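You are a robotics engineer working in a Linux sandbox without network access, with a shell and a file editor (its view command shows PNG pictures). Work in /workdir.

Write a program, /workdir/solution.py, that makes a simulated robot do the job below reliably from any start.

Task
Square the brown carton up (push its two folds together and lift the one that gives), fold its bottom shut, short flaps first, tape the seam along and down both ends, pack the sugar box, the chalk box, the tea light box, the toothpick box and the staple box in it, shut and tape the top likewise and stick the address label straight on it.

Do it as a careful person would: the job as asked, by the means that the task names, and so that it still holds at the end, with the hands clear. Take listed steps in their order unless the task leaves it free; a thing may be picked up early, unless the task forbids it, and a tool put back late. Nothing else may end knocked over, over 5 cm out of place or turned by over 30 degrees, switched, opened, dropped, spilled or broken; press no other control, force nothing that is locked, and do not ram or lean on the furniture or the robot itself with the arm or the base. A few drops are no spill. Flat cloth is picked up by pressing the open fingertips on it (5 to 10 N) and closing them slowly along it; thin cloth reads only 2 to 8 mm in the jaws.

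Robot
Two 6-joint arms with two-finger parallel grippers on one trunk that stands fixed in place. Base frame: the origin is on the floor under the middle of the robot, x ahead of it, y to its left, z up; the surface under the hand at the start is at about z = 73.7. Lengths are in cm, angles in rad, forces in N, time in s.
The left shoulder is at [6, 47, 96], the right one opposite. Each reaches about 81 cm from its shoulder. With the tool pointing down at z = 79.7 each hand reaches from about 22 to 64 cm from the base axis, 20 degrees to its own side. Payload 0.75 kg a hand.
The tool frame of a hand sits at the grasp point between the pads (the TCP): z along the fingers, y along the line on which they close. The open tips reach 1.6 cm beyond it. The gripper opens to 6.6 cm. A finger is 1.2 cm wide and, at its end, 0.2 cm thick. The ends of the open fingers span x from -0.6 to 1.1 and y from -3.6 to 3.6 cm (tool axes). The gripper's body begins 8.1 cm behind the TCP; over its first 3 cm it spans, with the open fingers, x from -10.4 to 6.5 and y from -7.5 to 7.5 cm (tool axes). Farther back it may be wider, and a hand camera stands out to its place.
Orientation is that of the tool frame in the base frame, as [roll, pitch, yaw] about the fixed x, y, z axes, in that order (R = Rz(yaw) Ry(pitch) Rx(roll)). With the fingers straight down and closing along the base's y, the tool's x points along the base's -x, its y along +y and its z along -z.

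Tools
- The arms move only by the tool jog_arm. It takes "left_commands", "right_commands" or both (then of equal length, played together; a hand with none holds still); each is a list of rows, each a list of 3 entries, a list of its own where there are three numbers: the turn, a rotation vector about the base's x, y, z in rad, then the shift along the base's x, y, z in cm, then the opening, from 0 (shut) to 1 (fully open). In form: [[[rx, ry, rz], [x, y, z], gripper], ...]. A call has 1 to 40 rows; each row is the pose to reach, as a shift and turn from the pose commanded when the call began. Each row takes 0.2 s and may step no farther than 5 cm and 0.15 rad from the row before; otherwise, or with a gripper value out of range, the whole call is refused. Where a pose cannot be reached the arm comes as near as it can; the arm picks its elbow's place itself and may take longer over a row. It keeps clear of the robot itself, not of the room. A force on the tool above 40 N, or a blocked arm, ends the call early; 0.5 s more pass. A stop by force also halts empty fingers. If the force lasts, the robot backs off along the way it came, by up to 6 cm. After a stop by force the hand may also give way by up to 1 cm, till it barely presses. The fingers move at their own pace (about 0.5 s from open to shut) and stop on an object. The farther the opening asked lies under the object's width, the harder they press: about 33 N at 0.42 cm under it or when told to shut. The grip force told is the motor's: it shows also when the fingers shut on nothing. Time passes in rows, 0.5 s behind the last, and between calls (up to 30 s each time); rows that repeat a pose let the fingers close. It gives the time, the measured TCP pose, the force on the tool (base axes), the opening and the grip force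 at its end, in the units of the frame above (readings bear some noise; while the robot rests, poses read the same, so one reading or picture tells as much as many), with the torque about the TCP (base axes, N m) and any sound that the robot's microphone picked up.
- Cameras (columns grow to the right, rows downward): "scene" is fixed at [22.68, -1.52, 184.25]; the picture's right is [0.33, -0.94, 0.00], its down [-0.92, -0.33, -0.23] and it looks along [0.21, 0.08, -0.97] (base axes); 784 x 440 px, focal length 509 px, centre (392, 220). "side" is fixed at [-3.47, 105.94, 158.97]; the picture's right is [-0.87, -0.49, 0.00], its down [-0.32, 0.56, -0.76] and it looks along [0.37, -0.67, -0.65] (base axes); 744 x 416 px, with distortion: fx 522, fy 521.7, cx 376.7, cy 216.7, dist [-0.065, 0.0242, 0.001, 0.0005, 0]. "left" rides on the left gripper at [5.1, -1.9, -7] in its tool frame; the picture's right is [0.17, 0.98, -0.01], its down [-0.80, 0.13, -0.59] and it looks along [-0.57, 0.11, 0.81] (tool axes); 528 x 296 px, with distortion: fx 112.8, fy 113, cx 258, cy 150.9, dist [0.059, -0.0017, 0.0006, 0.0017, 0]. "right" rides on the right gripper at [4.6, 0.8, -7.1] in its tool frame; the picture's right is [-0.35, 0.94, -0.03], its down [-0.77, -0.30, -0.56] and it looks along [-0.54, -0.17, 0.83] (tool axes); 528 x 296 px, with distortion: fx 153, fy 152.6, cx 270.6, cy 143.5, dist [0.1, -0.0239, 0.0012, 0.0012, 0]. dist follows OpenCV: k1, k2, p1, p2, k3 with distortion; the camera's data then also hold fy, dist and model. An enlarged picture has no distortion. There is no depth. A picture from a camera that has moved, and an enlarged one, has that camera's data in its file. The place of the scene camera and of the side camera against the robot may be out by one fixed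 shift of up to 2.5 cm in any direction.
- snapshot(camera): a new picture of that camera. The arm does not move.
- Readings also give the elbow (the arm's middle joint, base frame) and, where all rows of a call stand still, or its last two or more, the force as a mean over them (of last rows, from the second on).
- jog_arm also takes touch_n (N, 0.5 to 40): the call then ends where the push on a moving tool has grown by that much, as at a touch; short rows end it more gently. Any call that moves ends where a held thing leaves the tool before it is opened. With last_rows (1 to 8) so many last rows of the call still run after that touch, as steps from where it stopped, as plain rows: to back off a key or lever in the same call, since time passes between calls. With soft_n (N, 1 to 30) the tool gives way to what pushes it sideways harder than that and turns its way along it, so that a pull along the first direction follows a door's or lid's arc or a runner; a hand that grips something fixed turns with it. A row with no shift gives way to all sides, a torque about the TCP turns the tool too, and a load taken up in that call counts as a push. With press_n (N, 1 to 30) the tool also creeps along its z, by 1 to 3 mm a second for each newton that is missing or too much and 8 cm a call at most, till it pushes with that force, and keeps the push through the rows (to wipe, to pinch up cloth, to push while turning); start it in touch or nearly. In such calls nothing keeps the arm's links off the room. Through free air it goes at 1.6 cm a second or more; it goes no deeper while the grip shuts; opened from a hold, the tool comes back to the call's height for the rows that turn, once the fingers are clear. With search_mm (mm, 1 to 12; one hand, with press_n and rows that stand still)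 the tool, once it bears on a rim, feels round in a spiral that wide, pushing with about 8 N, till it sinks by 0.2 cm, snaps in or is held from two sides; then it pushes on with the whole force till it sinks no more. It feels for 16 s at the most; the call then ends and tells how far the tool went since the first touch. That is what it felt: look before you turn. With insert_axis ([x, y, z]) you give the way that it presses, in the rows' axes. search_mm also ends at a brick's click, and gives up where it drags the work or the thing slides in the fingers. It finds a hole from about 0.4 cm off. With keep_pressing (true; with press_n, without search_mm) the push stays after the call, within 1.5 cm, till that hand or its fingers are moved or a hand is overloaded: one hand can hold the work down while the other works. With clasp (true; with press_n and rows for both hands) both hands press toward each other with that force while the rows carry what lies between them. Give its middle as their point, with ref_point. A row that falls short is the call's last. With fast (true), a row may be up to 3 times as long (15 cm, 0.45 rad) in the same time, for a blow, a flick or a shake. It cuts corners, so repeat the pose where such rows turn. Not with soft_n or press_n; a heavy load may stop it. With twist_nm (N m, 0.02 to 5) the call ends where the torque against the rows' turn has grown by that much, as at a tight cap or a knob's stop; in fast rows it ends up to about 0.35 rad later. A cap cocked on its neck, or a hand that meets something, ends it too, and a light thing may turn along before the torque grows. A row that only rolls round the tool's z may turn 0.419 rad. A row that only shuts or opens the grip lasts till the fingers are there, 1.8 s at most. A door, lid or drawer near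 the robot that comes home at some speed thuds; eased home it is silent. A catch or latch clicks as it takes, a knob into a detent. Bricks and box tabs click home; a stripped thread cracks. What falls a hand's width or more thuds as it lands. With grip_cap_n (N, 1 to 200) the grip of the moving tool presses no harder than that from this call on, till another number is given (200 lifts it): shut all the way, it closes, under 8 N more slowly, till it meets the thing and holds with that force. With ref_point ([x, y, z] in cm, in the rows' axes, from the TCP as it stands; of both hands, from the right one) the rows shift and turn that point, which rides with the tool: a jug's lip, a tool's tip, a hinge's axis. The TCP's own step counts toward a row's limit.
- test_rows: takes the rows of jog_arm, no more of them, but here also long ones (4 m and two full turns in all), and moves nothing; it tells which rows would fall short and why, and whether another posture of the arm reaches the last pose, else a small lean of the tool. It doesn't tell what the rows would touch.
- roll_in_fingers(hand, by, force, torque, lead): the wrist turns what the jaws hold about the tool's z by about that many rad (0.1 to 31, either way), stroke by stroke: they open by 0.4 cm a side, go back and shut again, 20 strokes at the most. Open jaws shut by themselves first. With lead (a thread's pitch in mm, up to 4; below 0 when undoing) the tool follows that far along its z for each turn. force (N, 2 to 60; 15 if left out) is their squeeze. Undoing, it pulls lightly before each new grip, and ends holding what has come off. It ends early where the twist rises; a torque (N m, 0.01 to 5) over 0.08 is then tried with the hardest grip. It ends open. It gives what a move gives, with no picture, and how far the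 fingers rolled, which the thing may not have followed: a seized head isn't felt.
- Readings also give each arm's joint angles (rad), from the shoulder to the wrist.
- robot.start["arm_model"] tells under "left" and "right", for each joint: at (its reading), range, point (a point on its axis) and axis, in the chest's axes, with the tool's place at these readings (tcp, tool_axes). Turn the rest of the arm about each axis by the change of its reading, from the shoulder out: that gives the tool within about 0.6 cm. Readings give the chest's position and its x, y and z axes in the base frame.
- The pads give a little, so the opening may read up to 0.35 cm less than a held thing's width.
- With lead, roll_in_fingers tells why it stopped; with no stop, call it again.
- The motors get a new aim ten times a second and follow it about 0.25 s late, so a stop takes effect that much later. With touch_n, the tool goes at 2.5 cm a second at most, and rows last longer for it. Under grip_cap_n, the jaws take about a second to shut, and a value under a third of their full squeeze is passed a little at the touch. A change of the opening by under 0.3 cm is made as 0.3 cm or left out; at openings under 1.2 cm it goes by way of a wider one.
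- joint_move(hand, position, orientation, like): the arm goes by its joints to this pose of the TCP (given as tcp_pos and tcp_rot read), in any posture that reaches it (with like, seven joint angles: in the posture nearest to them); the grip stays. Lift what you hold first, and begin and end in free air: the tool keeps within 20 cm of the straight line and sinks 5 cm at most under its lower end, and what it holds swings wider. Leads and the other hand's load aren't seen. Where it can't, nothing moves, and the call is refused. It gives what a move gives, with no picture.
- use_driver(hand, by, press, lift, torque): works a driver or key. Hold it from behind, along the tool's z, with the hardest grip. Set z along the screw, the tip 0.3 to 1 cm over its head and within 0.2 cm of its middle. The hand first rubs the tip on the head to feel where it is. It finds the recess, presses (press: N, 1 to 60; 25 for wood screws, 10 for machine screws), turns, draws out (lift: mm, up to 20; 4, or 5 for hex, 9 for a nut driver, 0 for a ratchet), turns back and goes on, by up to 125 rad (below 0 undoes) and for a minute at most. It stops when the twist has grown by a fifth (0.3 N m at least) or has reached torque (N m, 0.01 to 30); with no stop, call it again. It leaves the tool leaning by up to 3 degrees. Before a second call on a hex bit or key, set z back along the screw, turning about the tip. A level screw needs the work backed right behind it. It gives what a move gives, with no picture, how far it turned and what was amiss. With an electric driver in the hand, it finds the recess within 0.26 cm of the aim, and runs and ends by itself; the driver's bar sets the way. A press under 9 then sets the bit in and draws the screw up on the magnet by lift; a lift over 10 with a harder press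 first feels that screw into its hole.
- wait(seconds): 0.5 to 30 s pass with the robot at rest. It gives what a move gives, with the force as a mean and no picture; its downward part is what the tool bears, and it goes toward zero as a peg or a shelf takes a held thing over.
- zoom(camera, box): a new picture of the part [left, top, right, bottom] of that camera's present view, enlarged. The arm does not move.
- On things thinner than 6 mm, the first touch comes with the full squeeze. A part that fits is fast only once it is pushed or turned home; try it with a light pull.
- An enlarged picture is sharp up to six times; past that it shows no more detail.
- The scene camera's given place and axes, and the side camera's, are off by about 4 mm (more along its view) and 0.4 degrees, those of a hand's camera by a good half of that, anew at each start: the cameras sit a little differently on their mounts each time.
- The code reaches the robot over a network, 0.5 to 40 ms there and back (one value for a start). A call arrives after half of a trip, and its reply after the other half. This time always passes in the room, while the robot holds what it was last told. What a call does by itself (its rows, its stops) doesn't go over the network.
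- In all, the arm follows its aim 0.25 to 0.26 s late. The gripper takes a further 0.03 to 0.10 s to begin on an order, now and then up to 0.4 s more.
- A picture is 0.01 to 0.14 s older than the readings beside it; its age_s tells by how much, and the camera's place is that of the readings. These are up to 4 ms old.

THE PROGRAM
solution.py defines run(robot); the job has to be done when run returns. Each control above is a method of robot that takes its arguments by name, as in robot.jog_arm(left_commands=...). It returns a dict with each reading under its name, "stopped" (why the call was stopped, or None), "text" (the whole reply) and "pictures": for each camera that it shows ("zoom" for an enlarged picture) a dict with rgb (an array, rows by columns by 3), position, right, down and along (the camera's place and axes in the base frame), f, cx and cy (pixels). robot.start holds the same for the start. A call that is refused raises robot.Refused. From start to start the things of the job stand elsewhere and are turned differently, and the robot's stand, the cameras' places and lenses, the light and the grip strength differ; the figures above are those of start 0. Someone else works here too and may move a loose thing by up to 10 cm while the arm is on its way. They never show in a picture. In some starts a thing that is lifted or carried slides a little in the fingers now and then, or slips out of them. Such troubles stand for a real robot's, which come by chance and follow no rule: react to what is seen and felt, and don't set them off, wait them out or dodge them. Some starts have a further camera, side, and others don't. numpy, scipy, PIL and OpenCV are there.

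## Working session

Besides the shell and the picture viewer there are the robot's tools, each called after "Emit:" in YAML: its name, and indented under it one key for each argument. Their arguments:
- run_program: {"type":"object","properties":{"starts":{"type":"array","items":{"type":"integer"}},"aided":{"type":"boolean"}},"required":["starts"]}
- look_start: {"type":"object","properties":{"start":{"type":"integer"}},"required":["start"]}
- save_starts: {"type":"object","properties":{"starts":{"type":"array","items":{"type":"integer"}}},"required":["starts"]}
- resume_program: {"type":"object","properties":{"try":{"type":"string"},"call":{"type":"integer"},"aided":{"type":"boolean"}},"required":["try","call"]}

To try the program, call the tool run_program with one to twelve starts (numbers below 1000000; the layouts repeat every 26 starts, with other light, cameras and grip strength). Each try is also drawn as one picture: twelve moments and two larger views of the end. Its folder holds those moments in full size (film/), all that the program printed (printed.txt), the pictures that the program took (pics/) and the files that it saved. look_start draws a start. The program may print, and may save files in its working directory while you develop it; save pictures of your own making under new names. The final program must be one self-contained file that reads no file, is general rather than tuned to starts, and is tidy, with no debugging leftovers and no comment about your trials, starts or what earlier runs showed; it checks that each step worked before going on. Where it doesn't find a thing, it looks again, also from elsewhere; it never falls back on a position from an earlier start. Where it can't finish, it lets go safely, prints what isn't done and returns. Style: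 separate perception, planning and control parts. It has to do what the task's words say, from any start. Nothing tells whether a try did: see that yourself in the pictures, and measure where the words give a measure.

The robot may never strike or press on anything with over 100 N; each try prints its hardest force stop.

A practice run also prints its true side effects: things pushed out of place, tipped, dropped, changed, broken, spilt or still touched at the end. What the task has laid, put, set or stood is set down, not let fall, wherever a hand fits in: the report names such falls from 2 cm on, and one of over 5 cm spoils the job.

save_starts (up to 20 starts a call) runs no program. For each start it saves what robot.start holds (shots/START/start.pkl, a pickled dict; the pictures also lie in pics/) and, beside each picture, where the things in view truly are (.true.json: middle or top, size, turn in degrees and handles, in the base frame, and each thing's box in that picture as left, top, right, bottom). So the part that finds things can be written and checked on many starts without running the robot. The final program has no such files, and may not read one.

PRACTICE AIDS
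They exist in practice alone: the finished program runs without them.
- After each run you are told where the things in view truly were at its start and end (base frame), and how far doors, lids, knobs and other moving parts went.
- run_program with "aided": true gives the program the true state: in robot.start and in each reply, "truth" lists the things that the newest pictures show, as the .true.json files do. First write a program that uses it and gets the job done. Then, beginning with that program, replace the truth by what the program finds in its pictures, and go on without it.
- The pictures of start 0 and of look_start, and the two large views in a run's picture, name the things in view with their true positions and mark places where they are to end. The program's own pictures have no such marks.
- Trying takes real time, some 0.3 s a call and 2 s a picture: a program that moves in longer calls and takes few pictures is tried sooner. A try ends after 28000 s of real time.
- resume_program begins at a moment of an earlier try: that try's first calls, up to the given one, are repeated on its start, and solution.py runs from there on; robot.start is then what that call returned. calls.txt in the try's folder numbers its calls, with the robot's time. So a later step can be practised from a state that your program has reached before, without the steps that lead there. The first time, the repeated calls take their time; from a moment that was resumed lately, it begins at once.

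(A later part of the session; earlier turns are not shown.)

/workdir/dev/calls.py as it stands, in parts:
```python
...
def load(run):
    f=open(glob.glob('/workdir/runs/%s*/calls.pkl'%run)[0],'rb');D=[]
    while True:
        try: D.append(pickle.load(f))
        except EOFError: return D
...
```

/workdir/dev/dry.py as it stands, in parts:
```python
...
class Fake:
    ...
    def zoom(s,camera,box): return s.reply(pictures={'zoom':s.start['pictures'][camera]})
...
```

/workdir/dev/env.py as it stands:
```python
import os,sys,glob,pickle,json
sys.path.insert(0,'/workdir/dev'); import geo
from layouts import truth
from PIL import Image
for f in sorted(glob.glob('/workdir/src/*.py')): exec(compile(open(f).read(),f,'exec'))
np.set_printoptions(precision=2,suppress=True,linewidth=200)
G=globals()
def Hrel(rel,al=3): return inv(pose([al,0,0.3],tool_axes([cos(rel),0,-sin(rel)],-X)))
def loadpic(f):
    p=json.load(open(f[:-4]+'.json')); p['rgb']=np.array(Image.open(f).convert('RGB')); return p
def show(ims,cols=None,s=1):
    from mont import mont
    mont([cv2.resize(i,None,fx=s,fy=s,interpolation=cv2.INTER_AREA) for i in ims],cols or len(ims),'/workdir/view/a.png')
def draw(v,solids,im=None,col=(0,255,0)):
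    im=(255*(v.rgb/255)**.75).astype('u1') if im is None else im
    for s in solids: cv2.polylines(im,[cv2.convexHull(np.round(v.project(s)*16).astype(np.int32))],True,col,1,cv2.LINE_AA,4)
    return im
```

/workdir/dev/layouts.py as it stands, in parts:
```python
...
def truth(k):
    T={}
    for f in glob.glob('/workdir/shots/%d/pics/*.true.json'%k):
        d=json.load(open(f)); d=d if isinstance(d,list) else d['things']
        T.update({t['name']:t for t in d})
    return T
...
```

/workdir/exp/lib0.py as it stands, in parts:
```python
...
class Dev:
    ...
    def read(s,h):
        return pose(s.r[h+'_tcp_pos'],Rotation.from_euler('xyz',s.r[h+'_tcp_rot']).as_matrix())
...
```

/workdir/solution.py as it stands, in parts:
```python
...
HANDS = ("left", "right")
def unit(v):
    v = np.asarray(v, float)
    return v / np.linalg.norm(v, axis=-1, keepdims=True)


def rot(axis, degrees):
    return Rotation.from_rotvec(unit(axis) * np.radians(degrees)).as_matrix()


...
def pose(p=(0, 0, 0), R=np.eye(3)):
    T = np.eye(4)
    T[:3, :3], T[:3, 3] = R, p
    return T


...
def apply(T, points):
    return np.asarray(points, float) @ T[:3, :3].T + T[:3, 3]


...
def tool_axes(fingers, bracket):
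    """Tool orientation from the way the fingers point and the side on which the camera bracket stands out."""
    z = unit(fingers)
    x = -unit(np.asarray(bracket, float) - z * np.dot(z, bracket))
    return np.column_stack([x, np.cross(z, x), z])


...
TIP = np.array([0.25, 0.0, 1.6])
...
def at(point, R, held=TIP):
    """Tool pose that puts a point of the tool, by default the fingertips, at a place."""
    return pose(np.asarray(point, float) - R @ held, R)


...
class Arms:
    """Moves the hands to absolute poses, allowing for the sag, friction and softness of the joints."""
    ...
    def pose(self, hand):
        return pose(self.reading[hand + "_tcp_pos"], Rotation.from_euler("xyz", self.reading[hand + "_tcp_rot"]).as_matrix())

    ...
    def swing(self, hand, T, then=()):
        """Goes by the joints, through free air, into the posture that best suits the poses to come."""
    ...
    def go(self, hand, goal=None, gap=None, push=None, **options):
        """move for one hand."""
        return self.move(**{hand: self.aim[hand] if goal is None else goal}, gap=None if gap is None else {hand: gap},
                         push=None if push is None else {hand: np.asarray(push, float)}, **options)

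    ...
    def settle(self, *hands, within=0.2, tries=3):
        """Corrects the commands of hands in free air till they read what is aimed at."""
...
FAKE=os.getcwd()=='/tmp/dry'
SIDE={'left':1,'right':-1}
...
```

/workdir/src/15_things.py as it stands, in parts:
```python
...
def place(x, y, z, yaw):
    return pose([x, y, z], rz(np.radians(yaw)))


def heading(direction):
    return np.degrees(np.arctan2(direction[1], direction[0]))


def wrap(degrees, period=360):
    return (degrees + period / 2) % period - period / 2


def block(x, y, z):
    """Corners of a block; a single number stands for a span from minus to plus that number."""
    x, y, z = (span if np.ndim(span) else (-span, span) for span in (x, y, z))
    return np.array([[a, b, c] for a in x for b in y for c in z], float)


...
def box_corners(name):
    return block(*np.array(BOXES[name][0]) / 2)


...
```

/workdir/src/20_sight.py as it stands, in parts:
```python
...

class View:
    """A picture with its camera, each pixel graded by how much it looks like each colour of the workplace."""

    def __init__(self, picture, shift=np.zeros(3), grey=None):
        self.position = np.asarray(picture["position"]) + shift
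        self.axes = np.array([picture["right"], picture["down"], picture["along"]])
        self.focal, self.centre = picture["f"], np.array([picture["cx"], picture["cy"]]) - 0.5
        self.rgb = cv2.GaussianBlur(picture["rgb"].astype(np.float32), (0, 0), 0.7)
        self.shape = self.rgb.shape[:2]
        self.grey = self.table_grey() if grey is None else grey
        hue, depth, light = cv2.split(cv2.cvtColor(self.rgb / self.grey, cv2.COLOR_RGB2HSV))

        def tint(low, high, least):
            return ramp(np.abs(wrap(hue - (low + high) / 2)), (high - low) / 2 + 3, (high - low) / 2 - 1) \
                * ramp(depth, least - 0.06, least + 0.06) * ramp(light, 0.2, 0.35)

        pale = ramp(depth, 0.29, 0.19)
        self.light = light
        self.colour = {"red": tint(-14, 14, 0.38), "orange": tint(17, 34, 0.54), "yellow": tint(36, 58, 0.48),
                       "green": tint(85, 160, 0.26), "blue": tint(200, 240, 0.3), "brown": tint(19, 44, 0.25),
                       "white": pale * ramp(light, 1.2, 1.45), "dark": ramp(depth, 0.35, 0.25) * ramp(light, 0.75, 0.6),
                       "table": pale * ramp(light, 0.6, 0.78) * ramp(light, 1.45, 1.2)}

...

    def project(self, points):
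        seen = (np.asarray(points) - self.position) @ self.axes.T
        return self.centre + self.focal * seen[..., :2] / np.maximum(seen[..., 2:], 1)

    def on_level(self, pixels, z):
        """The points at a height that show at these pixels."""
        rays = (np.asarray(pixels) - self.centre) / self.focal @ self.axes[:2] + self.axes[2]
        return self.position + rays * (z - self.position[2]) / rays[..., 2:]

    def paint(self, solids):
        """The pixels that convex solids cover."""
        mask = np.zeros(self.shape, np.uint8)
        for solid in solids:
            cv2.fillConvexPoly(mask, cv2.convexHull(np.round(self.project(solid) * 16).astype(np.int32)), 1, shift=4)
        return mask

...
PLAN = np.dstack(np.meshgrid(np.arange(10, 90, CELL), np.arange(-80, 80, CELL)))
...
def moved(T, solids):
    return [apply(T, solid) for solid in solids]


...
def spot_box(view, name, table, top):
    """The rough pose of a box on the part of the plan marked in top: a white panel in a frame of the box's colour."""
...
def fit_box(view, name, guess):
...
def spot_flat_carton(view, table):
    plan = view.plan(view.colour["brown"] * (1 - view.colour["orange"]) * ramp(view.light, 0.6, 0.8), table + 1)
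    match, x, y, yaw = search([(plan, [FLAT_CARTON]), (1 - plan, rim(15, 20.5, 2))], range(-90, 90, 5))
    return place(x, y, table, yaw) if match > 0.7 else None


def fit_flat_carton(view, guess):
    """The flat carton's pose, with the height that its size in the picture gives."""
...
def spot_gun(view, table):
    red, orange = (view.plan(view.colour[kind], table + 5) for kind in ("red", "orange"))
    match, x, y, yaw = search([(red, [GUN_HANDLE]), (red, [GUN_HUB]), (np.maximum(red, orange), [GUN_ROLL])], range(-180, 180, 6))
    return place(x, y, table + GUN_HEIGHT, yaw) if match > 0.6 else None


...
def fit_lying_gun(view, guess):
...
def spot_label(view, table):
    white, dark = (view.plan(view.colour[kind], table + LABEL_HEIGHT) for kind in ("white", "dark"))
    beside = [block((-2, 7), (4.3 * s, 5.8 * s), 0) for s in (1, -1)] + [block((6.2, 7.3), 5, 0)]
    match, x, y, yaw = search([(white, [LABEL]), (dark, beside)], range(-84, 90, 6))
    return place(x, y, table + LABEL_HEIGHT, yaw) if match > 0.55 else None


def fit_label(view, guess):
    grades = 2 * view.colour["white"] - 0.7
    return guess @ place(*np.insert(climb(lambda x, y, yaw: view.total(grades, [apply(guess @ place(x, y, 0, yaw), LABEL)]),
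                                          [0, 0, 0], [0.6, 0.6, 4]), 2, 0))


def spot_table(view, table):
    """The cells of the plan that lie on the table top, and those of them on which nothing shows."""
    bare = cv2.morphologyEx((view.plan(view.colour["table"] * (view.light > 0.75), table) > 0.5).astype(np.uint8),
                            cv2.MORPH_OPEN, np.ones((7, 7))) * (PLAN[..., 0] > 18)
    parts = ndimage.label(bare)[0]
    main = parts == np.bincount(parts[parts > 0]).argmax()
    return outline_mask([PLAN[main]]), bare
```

```bash
cd /workdir && python3 - <<'E'
s=open('src/20_sight.py').read()
a=s.index('class View:'); b=s.index('        self.rgb = cv2.Gauss')
c=s.index('    def project(self'); d=s.index('    def paint(self')
s=s[:a]+'''class Camera:
    def __init__(self, picture, shift):
        self.position = np.asarray(picture["position"]) + shift
        self.axes = np.array([picture["right"], picture["down"], picture["along"]])
        self.focal, self.centre = picture["f"], np.array([picture["cx"], picture["cy"]]) - 0.5

'''+s[c:d]+'''
class View(Camera):
    """A picture with its camera, each pixel graded by how much it looks like each colour of the workplace."""

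    def __init__(self, picture, shift=np.zeros(3), grey=None):
        super().__init__(picture, shift)
'''+s[b:c]+s[d:]
s+='''

FINGER_ENDS = np.vstack([block((-0.6, 1.1), 0.25, (1.6, 1.6)), block((-1.7, 1.9), 1.3, (-2, -2))])


def find_fingertips(view, T, within):
    """Where the shut fingertips of a hand that reads this pose show, as a level shift from where they should."""
    tip = apply(T, TIP)
    expected = view.project(tip)
    way, scale = unit(view.project(tip + T[:3, 2]) - expected), view.focal / np.linalg.norm(tip - view.position)

    def end(mask):
        pixels = np.argwhere(mask)[:, ::-1]
        pixels = pixels[np.linalg.norm(pixels - expected, axis=1) < (within + 1) * scale]
        if len(pixels) < 20:
            return np.full(3, np.nan)
        return view.on_level(pixels[pixels @ way > (pixels @ way).max() - 0.5 * scale].mean(axis=0), tip[2])

    dark = cv2.morphologyEx((view.colour["dark"] > 0.5).astype(np.uint8), cv2.MORPH_OPEN, np.ones((3, 3)))
    parts = ndimage.label(dark)[0]
    hand = np.bincount(parts[view.paint([apply(T, block(3, 5, (-12, -3)))]) > 0], minlength=2)[1:].argmax() + 1
    shift = end(parts == hand) - end(view.paint([apply(T, FINGER_ENDS)]))
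    return shift if np.linalg.norm(shift) < within else None


class Sight:
    """Takes pictures with the scene camera."""

    def __init__(self, robot):
        self.robot, self.picture, self.shift = robot, robot.start["pictures"]["scene"], np.zeros(3)
        self.grey = View(self.picture).grey

    def camera(self):
        return Camera(self.picture, self.shift)

    def look(self, points, margin=5.0, detail=0.12):
        """A view of the points with a margin round them, with so many cm to a pixel at most, pieced together if need be."""
        camera, size = self.camera(), np.array(self.picture["rgb"].shape[1::-1])
        points = np.vstack(points)
        per_cm, pixels = camera.focal / np.linalg.norm(points.mean(axis=0) - camera.position), camera.project(points)
        low = np.clip(pixels.min(axis=0) - margin * per_cm, 0, size - 20)
        high = np.clip(pixels.max(axis=0) + margin * per_cm, low + 20, size)
        scale = np.clip(max(1 / (per_cm * detail), np.min(size / (high - low + 5))), 1, 6)
        tile, extent = np.round(size / scale), tuple(np.ceil((high - low) * scale).astype(int).tolist())
        centre = (camera.centre + 0.5 - low) * scale
        whole = dict(self.picture, rgb=np.zeros((*extent[::-1], 3), np.uint8), f=camera.focal * scale, cx=centre[0], cy=centre[1])
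        counts = np.ceil((high - low) / (tile - 3)).astype(int)
        for index in np.ndindex(*counts):
            corner = np.clip(np.round(low + (high - low) * (np.array(index) + 0.5) / counts - tile / 2), 0, size - tile)
            part = self.robot.zoom(camera="scene", box=[int(edge) for edge in (*corner, *(corner + tile))])["pictures"]["zoom"]
            k = whole["f"] / part["f"]
            onto = [[k, 0, whole["cx"] - 0.5 - k * (part["cx"] - 0.5)], [0, k, whole["cy"] - 0.5 - k * (part["cy"] - 0.5)]]
            cv2.warpAffine(np.ascontiguousarray(part["rgb"]), np.array(onto), extent, whole["rgb"], borderMode=cv2.BORDER_TRANSPARENT)
        return View(whole, self.shift, self.grey)
'''
open('src/20_sight.py','w').write(s)
E
cat > exp/spy.py <<'E'

import pickle, os, glob, traceback, sys, time
from PIL import Image
np.set_printoptions(precision=1, suppress=True, linewidth=160)
LOG=open('log.txt','a'); FAKE=os.getcwd()=='/tmp/dry'
def log(*a): print(*(('%.1f'%x if isinstance(x,float) else x) for x in a),file=LOG,flush=True)
class Spy:
    def __init__(s,robot):
        s.r,s.start,s.Refused,s.n,s.truth,s.k=robot,robot.start,robot.Refused,0,{},0; s.note(robot.start); s.job=None
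    def note(s,r): s.fresh={t['name']:t for t in r.get('truth',[])}; s.truth.update(s.fresh)
    def __getattr__(s,name):
        def call(**k):
            r=getattr(s.r,name)(**k); s.n+=1; s.note(r)
            if name in('jog_arm','joint_move','wait'):
                A=s.job.arms; A.reading=r; o=['#%d'%s.n]
                for h in HANDS:
                    if h+'_commands' in k: o+=[h[0],A.tip(h),'e',A.tip(h)-apply(A.aim[h],TIP),'F',np.round(r[h+'_force']).astype(int),'o',r[h+'_opening']]
                log(*o,s.state())
                ex=[l for l in r['text'].split('\n') if not l.startswith(('clock','left_','right_','chest','left joints','right joints','stops so far','stopped in'))]
                if ex or r['stopped']: log('  !%d'%s.n,(r['stopped'] or '')[:90],*ex)
            return r
        return call
    def state(s):
        c=s.fresh.get('brown carton')
        a={''.join(w[0] for w in n.split()[2:4]):t['now'] for n,t in s.fresh.items() if 'now' in t}
        return '| '+' '.join('%s%.0f'%kv for kv in sorted(a.items()) if abs(kv[1])>1.5 and kv[0] not in('bw','rw'))+(' C%s %d %d'%(np.array(c['centre']),c['yaw'],c['tilt']) if c else '')
def keep(v,name,solids=()):
    SPY.k+=1; im=np.ascontiguousarray((255*(v.rgb/255)**.75).astype('u1'))
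    for s in solids: cv2.polylines(im,[cv2.convexHull(np.round(v.project(s)*16).astype(np.int32))],True,(0,255,0),1,cv2.LINE_AA,4)
    Image.fromarray(im).save('v%04d_%s.png'%(SPY.n,name))
_View=View.__init__
def _v(s,picture,shift=np.zeros(3),grey=None):
    _View(s,picture,shift,grey)
    if grey is not None and not FAKE: pickle.dump((picture,shift.copy(),grey,dict(SPY.truth),dict(SPY.fresh),{k:v for k,v in SPY.job.arms.reading.items() if k!='pictures'}),open('p%04d.pkl'%SPY.n,'wb'))
View.__init__=_v
def side(name,p,size=45):
    C=SPY.cams['side']; d=np.asarray(p)-C['position']; z=d@C['along']; u,v=C['cx']+C['f']*d@C['right']/z,C['cy']+C['f']*d@C['down']/z; h=C['f']*size/z/2
    im=SPY.zoom(camera='side',box=[int(max(0,u-h)),int(max(0,v-h)),int(min(744,u+h)),int(min(416,v+h))])['pictures']['zoom']['rgb']; m=(im.shape[1]-520)//2
    Image.fromarray((255*(im[:,m:m+520]/255)**.7).astype('u1')).save('v%04d_%s.png'%(SPY.n,name))
def ck(name):
    j=SPY.job; strip=lambda o:{k:v for k,v in o.__dict__.items() if k not in('robot','arms','sight','r','job','start','Refused')}
    a=strip(j.arms); a['reading']={k:v for k,v in a['reading'].items() if k!='pictures'}
    pickle.dump((strip(j),a,strip(j.sight),strip(SPY)),open('ck_%d.pkl'%SPY.n,'wb')); log('CK',name,SPY.n,'t=%d'%j.arms.reading['clock'])
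def begin(robot,at=None):
    global SPY
    SPY=Spy(robot)
    if at is None:
        SPY.cams={k:{a:b for a,b in v.items() if a!='rgb'} for k,v in robot.start['pictures'].items()}; SPY.t0=dict(SPY.truth); SPY.job=Job(SPY); return SPY.job
    j,a,s=Job.__new__(Job),Arms.__new__(Arms),Sight.__new__(Sight)
    for o,d in zip((j,a,s,SPY),pickle.load(open(glob.glob('/workdir/runs/%s*/ck_%d.pkl'%at)[0],'rb'))): o.__dict__.update(d)
    j.robot=a.robot=s.robot=SPY; j.arms,j.sight,SPY.job=a,s,j; return j
def run(robot):
    try: main(robot)
    except Exception: log('FAIL',[(f.name,f.lineno) for f in traceback.extract_tb(sys.exc_info()[2])][2:8],traceback.format_exc().strip().split("\n")[-1])
E
cat > src/40_job.py <<'E'


class Job:
    def __init__(self, robot):
        self.robot, self.arms, self.sight = robot, Arms(robot), Sight(robot)
E
cat > exp/m1.py <<'E'
def main(robot):
    j=begin(robot); A,S=j.arms,j.sight; SIDE={'left':1,'right':-1}
    park=lambda h:A.swing(h,at([10,SIDE[h]*76,106],tool_axes(-Z,SIDE[h]*Y)))
    for h in HANDS: park(h)
    v=S.look(block((22,78),(-72,60),(74,78)),0,0.1); F=fit_flat_carton(v,spot_flat_carton(v,74)); z=F[2,3]; top,bare=spot_table(v,z); E=[]; sol=[apply(F,FLAT_CARTON)]
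    for n in BOXES:
        T=fit_box(v,n,spot_box(v,n,z,top)); t=SPY.truth[n]; E.append(t['centre']-T[:3,3]); log(n,E[-1]*10,wrap(heading(T[:3,0])-t['yaw'],180)); sol.append(apply(T,box_corners(n)))
    T=fit_lying_gun(v,spot_gun(v,z)); t=SPY.truth['red tape gun']; log('gun',(t['handles'][0]-T[:3,3])*10,heading(T[:3,0])-t['yaw']); sol+=moved(T,[GUN_HANDLE,GUN_ROLL,GUN_ROLLER,GUN_HUB,GUN_PLATE])
    T=fit_label(v,spot_label(v,z)); t=SPY.truth['address label']; log('label',(t['centre']-T[:3,3])*10,heading(T[:3,0])-t['yaw']); sol+=moved(T,[LABEL,FEEDER])
    i=SPY.truth['brown carton inside']; log('flat',(apply(place(*i['top'],i['yaw']),[7.5,4.45,-7.8])-F[:3,3])*10,heading(F[:3,0])-i['yaw'],SPY.truth['label feeder']['size'])
    keep(v,'all',sol+[np.c_[PLAN[top>0][::1],np.full(top.sum(),z)]]); S.shift=np.mean(E,0)
    for h in HANDS:
        s=SIDE[h]; A.go(h,gap=0)
        for x,y,az,tilt in ((35,25,-30,35),(50,25,-30,35),(50,5,-45,35),(35,0,-60,35),(35,0,0,50),(45,15,-90,50)):
            T=at([x,s*y,86],rot(Z,s*az)@rot(Y,-tilt)@tool_axes(-Z,X)); A.swing(h,pose(4*Z)@T); A.go(h,T); A.settle(h,within=0.15)
            v=S.look([A.tip(h)],7); e=find_fingertips(v,A.pose(h),3); keep(v,'tip',[apply(A.pose(h),FINGER_ENDS)]); log(h,x,y,az,None if e is None else e[:2]*10)
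        park(h)
E
cat > dev/b.sh <<'E'
#!/bin/bash
# b.sh mainfile : build dev solution from src + spy
cd /workdir; cat src/*.py exp/spy.py "$@" > solution.py; python3 -m py_compile solution.py
E
cat > dev/g.sh <<'E'
#!/bin/bash
# g.sh [-a] [from [to]] : logs of the last run(s), -a with the calls
cd /workdir; n=${R:-$(ls runs | tail -1 | cut -c1-3)}; a=0; [ "$1" = -a ] && { a=1; shift; }
for d in runs/$n*; do echo $d; awk -v a=$a -v f=${1:-0} -v t=${2:-99999} '/^#/{n=substr($1,2)+0; if(!a) next} n>=f&&n<=t' $d/log.txt | sed -E 's/\[ +/[/g; s/ +\]/]/g; s/\. / /g; s/\.\]/]/g; s/  +/ /g' | cut -c1-${W:-230}; done
E
chmod +x dev/*.sh; dev/b.sh exp/m1.py
```

```text
(no output)
```

Emit:
run_program:
  starts: [8,18,21]
  aided: true

```text
start 8: the program ran to its end; ended at 7 s after 8 calls; force stops 0; side effects: none; picture: runs/073_start8/film.png
truly, at the start (base frame, cm): brown carton middle [35.6, 12.9, 73.4], turned -95.0 degrees; sugar box middle [36.2, 35.0, 75.0], turned 71.0 degrees; brown carton inside top [31.1, 13.2, 81.0], turned -95.0 degrees; chalk box middle [64.1, 14.6, 74.3], turned -6.0 degrees; tea light box middle [54.4, 24.1, 74.9], turned -22.0 degrees; toothpick box middle [67.4, 27.3, 74.9], turned 80.0 degrees; staple box middle [48.9, 48.4, 74.5], turned 83.0 degrees; address label middle [35.0, -40.8, 80.7], turned -79.0 degrees; brown carton back bottom flap middle [25.5, -1.4, 74.3], turned to 0.0 degrees (shut 90.0, open 0.0); brown carton back wall middle [34.4, -2.1, 74.3], turned to 178.0 degrees (shut 90.0, open 0.0); brown carton front bottom flap middle [26.7, 13.6, 73.4], turned to 0.0 degrees (shut 90.0, open 0.0); brown carton back top flap middle [43.3, -2.8, 74.3], turned to 0.0 degrees (shut 90.0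, open 0.0); brown carton left bottom flap middle [27.3, 16.5, 74.0], turned to 0.0 degrees (shut 90.0, open 0.0); brown carton left wall middle [35.8, 15.9, 74.0], turned to 2.0 degrees (shut 90.0, open 0.0); brown carton front top flap middle [44.4, 12.2, 73.4], turned to 0.0 degrees (shut 90.0, open 0.0); brown carton left top flap middle [44.3, 15.2, 74.0], turned to 0.0 degrees (shut 90.0, open 0.0)
truly, at the end (base frame, cm): brown carton middle [35.6, 12.9, 73.4], turned -95.0 degrees; sugar box middle [36.2, 35.0, 75.0], turned 71.0 degrees; brown carton inside top [31.1, 13.2, 81.0], turned -95.0 degrees; chalk box middle [64.1, 14.6, 74.3], turned -6.0 degrees; tea light box middle [54.4, 24.1, 74.9], turned -22.0 degrees; toothpick box middle [67.4, 27.3, 74.9], turned 80.0 degrees; staple box middle [48.9, 48.4, 74.5], turned 83.0 degrees; address label middle [35.0, -40.8, 80.7], turned -79.0 degrees
truly, parts that move: brown carton back bottom flap turns from 90 (shut) to 0 (open) degrees: 0 at the start, 0 to 0 on the way, 0 at the end; brown carton back wall turns from 90 (shut) to 0 (open) degrees: 178 at the start, 178 to 178 on the way, 178 at the end; brown carton front bottom flap turns from 90 (shut) to 0 (open) degrees: 0 at the start, 0 to 0 on the way, 0 at the end; brown carton back top flap turns from 90 (shut) to 0 (open) degrees: 0 at the start, 0 to 0 on the way, 0 at the end; brown carton left bottom flap turns from 90 (shut) to 0 (open) degrees: 0 at the start, 0 to 0 on the way, 0 at the end; brown carton left wall turns from 90 (shut) to 0 (open) degrees: 2 at the start, 2 to 2 on the way, 2 at the end; brown carton front top flap turns from 90 (shut) to 0 (open) degrees: 0 at the start, 0 to 0 on the way, 0 at the end; brown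 carton left top flap turns from 90 (shut) to 0 (open) degrees: 0 at the start, 0 to 0 on the way, 0 at the end

start 18: the program ran to its end; ended at 7 s after 8 calls; force stops 0; side effects: none; picture: runs/073_start18/film.png
truly, at the start (base frame, cm): brown carton middle [46.1, 15.1, 74.1], turned -104.0 degrees; sugar box middle [58.1, 31.8, 75.7], turned 43.0 degrees; brown carton inside top [41.8, 16.2, 81.8], turned -104.0 degrees; chalk box middle [65.6, 15.1, 75.0], turned 61.0 degrees; tea light box middle [50.9, 48.5, 75.6], turned -110.0 degrees; toothpick box middle [45.1, 36.9, 75.6], turned 15.0 degrees; staple box middle [64.5, 41.4, 75.2], turned -37.0 degrees; address label middle [41.4, -36.5, 81.4], turned -104.0 degrees; brown carton back bottom flap middle [33.9, 2.7, 75.0], turned to 0.0 degrees (shut 90.0, open 0.0); brown carton back wall middle [42.5, 0.5, 75.0], turned to 178.0 degrees (shut 90.0, open 0.0); red tape gun middle [38.6, -18.1, 76.8], turned 13.0 degrees; brown carton front bottom flap middle [37.5, 17.2, 74.1], turned to 0.0 degrees (shut 90.0, open 0.0); brown carton back top flap middle [51.1, -1.6, 75.0], turned to 0.0 degrees (shut 90.0, open 0.0); brown carton left bottom flap middle [38.6, 20.1, 74.7], turned to 0.0 degrees (shut 90.0, open 0.0); brown carton left wall middle [46.9, 18.0, 74.7], turned to 2.0 degrees (shut 90.0, open 0.0); brown carton front top flap middle [54.8, 12.9, 74.1], turned to 0.0 degrees (shut 90.0, open 0.0)
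truly, at the end (base frame, cm): brown carton middle [46.1, 15.1, 74.1], turned -104.0 degrees; sugar box middle [58.1, 31.8, 75.7], turned 43.0 degrees; brown carton inside top [41.8, 16.2, 81.8], turned -104.0 degrees; chalk box middle [65.6, 15.1, 75.0], turned 61.0 degrees; tea light box middle [50.9, 48.5, 75.6], turned -110.0 degrees; toothpick box middle [45.1, 36.9, 75.6], turned 15.0 degrees; staple box middle [64.5, 41.4, 75.2], turned -37.0 degrees; address label middle [41.4, -36.5, 81.4], turned -104.0 degrees
truly, parts that move: brown carton back bottom flap turns from 90 (shut) to 0 (open) degrees: 0 at the start, 0 to 0 on the way, 0 at the end; brown carton back wall turns from 90 (shut) to 0 (open) degrees: 178 at the start, 178 to 178 on the way, 178 at the end; brown carton front bottom flap turns from 90 (shut) to 0 (open) degrees: 0 at the start, 0 to 0 on the way, 0 at the end; brown carton back top flap turns from 90 (shut) to 0 (open) degrees: 0 at the start, 0 to 0 on the way, 0 at the end; brown carton left bottom flap turns from 90 (shut) to 0 (open) degrees: 0 at the start, 0 to 0 on the way, 0 at the end; brown carton left wall turns from 90 (shut) to 0 (open) degrees: 2 at the start, 2 to 2 on the way, 2 at the end; brown carton front top flap turns from 90 (shut) to 0 (open) degrees: 0 at the start, 0 to 0 on the way, 0 at the end

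start 21: the program ran to its end; ended at 7 s after 6 calls; force stops 0; side effects: none; picture: runs/073_start21/film.png
truly, at the start (base frame, cm): sugar box middle [49.1, 11.1, 75.7], turned 82.0 degrees; brown carton inside top [45.0, -10.9, 81.7], turned -111.0 degrees; chalk box middle [58.6, 3.4, 75.0], turned -129.0 degrees; tea light box middle [44.2, 25.7, 75.6], turned 10.0 degrees; toothpick box middle [32.6, -6.5, 75.6], turned 31.0 degrees; staple box middle [53.4, 20.5, 75.2], turned -2.0 degrees; address label middle [36.5, -62.9, 81.4], turned -123.0 degrees; brown carton back bottom flap middle [35.4, -23.3, 75.0], turned to 0.0 degrees (shut 90.0, open 0.0); brown carton back wall middle [43.7, -26.5, 75.0], turned to 178.0 degrees (shut 90.0, open 0.0); brown carton left bottom flap middle [42.3, -6.6, 74.7], turned to 0.0 degrees (shut 90.0, open 0.0); brown carton front bottom flap middle [40.8, -9.3, 74.0], turned to 0.0 degrees (shut 90.0, open 0.0); brown carton left wall middle [50.2, -9.7, 74.7], turned to 2.0 degrees (shut 90.0, open 0.0); brown carton back top flap middle [51.9, -29.7, 75.0], turned to 0.0 degrees (shut 90.0, open 0.0); red tape gun middle [38.6, -46.0, 76.8], turned 31.0 degrees; brown carton front top flap middle [57.4, -15.7, 74.0], turned to 0.0 degrees (shut 90.0, open 0.0); brown carton left top flap middle [58.1, -12.8, 74.7], turned to 0.0 degrees (shut 90.0, open 0.0)
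truly, at the end (base frame, cm): sugar box middle [49.1, 11.1, 75.7], turned 82.0 degrees; brown carton inside top [45.0, -10.9, 81.7], turned -111.0 degrees; chalk box middle [58.6, 3.4, 75.0], turned -129.0 degrees; tea light box middle [44.2, 25.7, 75.6], turned 10.0 degrees; toothpick box middle [32.6, -6.5, 75.6], turned 31.0 degrees; staple box middle [53.4, 20.5, 75.2], turned -2.0 degrees; address label middle [36.5, -62.9, 81.4], turned -123.0 degrees; label feeder middle [38.7, -64.3, 77.6], turned -123.0 degrees
truly, parts that move: brown carton back bottom flap turns from 90 (shut) to 0 (open) degrees: 0 at the start, 0 to 0 on the way, 0 at the end; brown carton back wall turns from 90 (shut) to 0 (open) degrees: 178 at the start, 178 to 178 on the way, 178 at the end; brown carton left bottom flap turns from 90 (shut) to 0 (open) degrees: 0 at the start, 0 to 0 on the way, 0 at the end; brown carton front bottom flap turns from 90 (shut) to 0 (open) degrees: 0 at the start, 0 to 0 on the way, 0 at the end; brown carton left wall turns from 90 (shut) to 0 (open) degrees: 2 at the start, 2 to 2 on the way, 2 at the end; brown carton back top flap turns from 90 (shut) to 0 (open) degrees: 0 at the start, 0 to 0 on the way, 0 at the end; brown carton front top flap turns from 90 (shut) to 0 (open) degrees: 0 at the start, 0 to 0 on the way, 0 at the end; brown carton left top flap turns from 90 (shut) to 0 (open) degrees: 0 at the start, 0 to 0 on the way, 0 at the end
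```

```bash
cd /workdir && dev/g.sh | tr '\n' ';' | sed 's/runs/\nruns/g'; python3 - <<'E'
exec(open('/workdir/dev/env.py').read())
d=sorted(glob.glob('/workdir/runs/*_start18'))[-1]
a=np.array(Image.open(glob.glob(d+'/v*all.png')[0])); a=cv2.resize(a,(1200,int(a.shape[0]*1200/a.shape[1])),interpolation=cv2.INTER_AREA)
t=[cv2.resize(np.array(Image.open(f)),(200,200),interpolation=cv2.INTER_AREA) for f in sorted(glob.glob(d+'/v*tip.png'))][::2]
Image.fromarray(np.vstack([a,np.hstack(t)]) if len(t)==6 else a).save('/workdir/view/a.png')
E
```

```text
runs/073_start18;sugar box [2.5 9.4 -4.7] -0.4;tea light box [3 8.9 -4.7] 0.0;toothpick box [2.5 8.6 -4.7] 0.2;chalk box [0.6 7.9 -4.7] -0.8;staple box [2.7 8.5 -4.7] 0.5;gun [7.1 7.9 -4.7] -0.4;label [0.5 9.1 -5.2] 89.8;FAIL [] KeyError: 'label feeder';
runs/073_start21;sugar box [-6.5 -5 -10.1] 1.9;FAIL [] TypeError: 'NoneType' object is not subscriptable;
runs/073_start8;sugar box [6.6 10 -0.5] 0.9;tea light box [7.3 7.5 -0.5] 1.7;toothpick box [7.5 8 -0.5] 1.3;chalk box [7.8 9.4 -0.5] -0.6;staple box [8.4 9.2 -0.5] -1.3;FAIL [] KeyError: 'red tape gun';Traceback (most recent call last):
  File "<stdin>", line 3, in <module>
IndexError: list index out of range
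```

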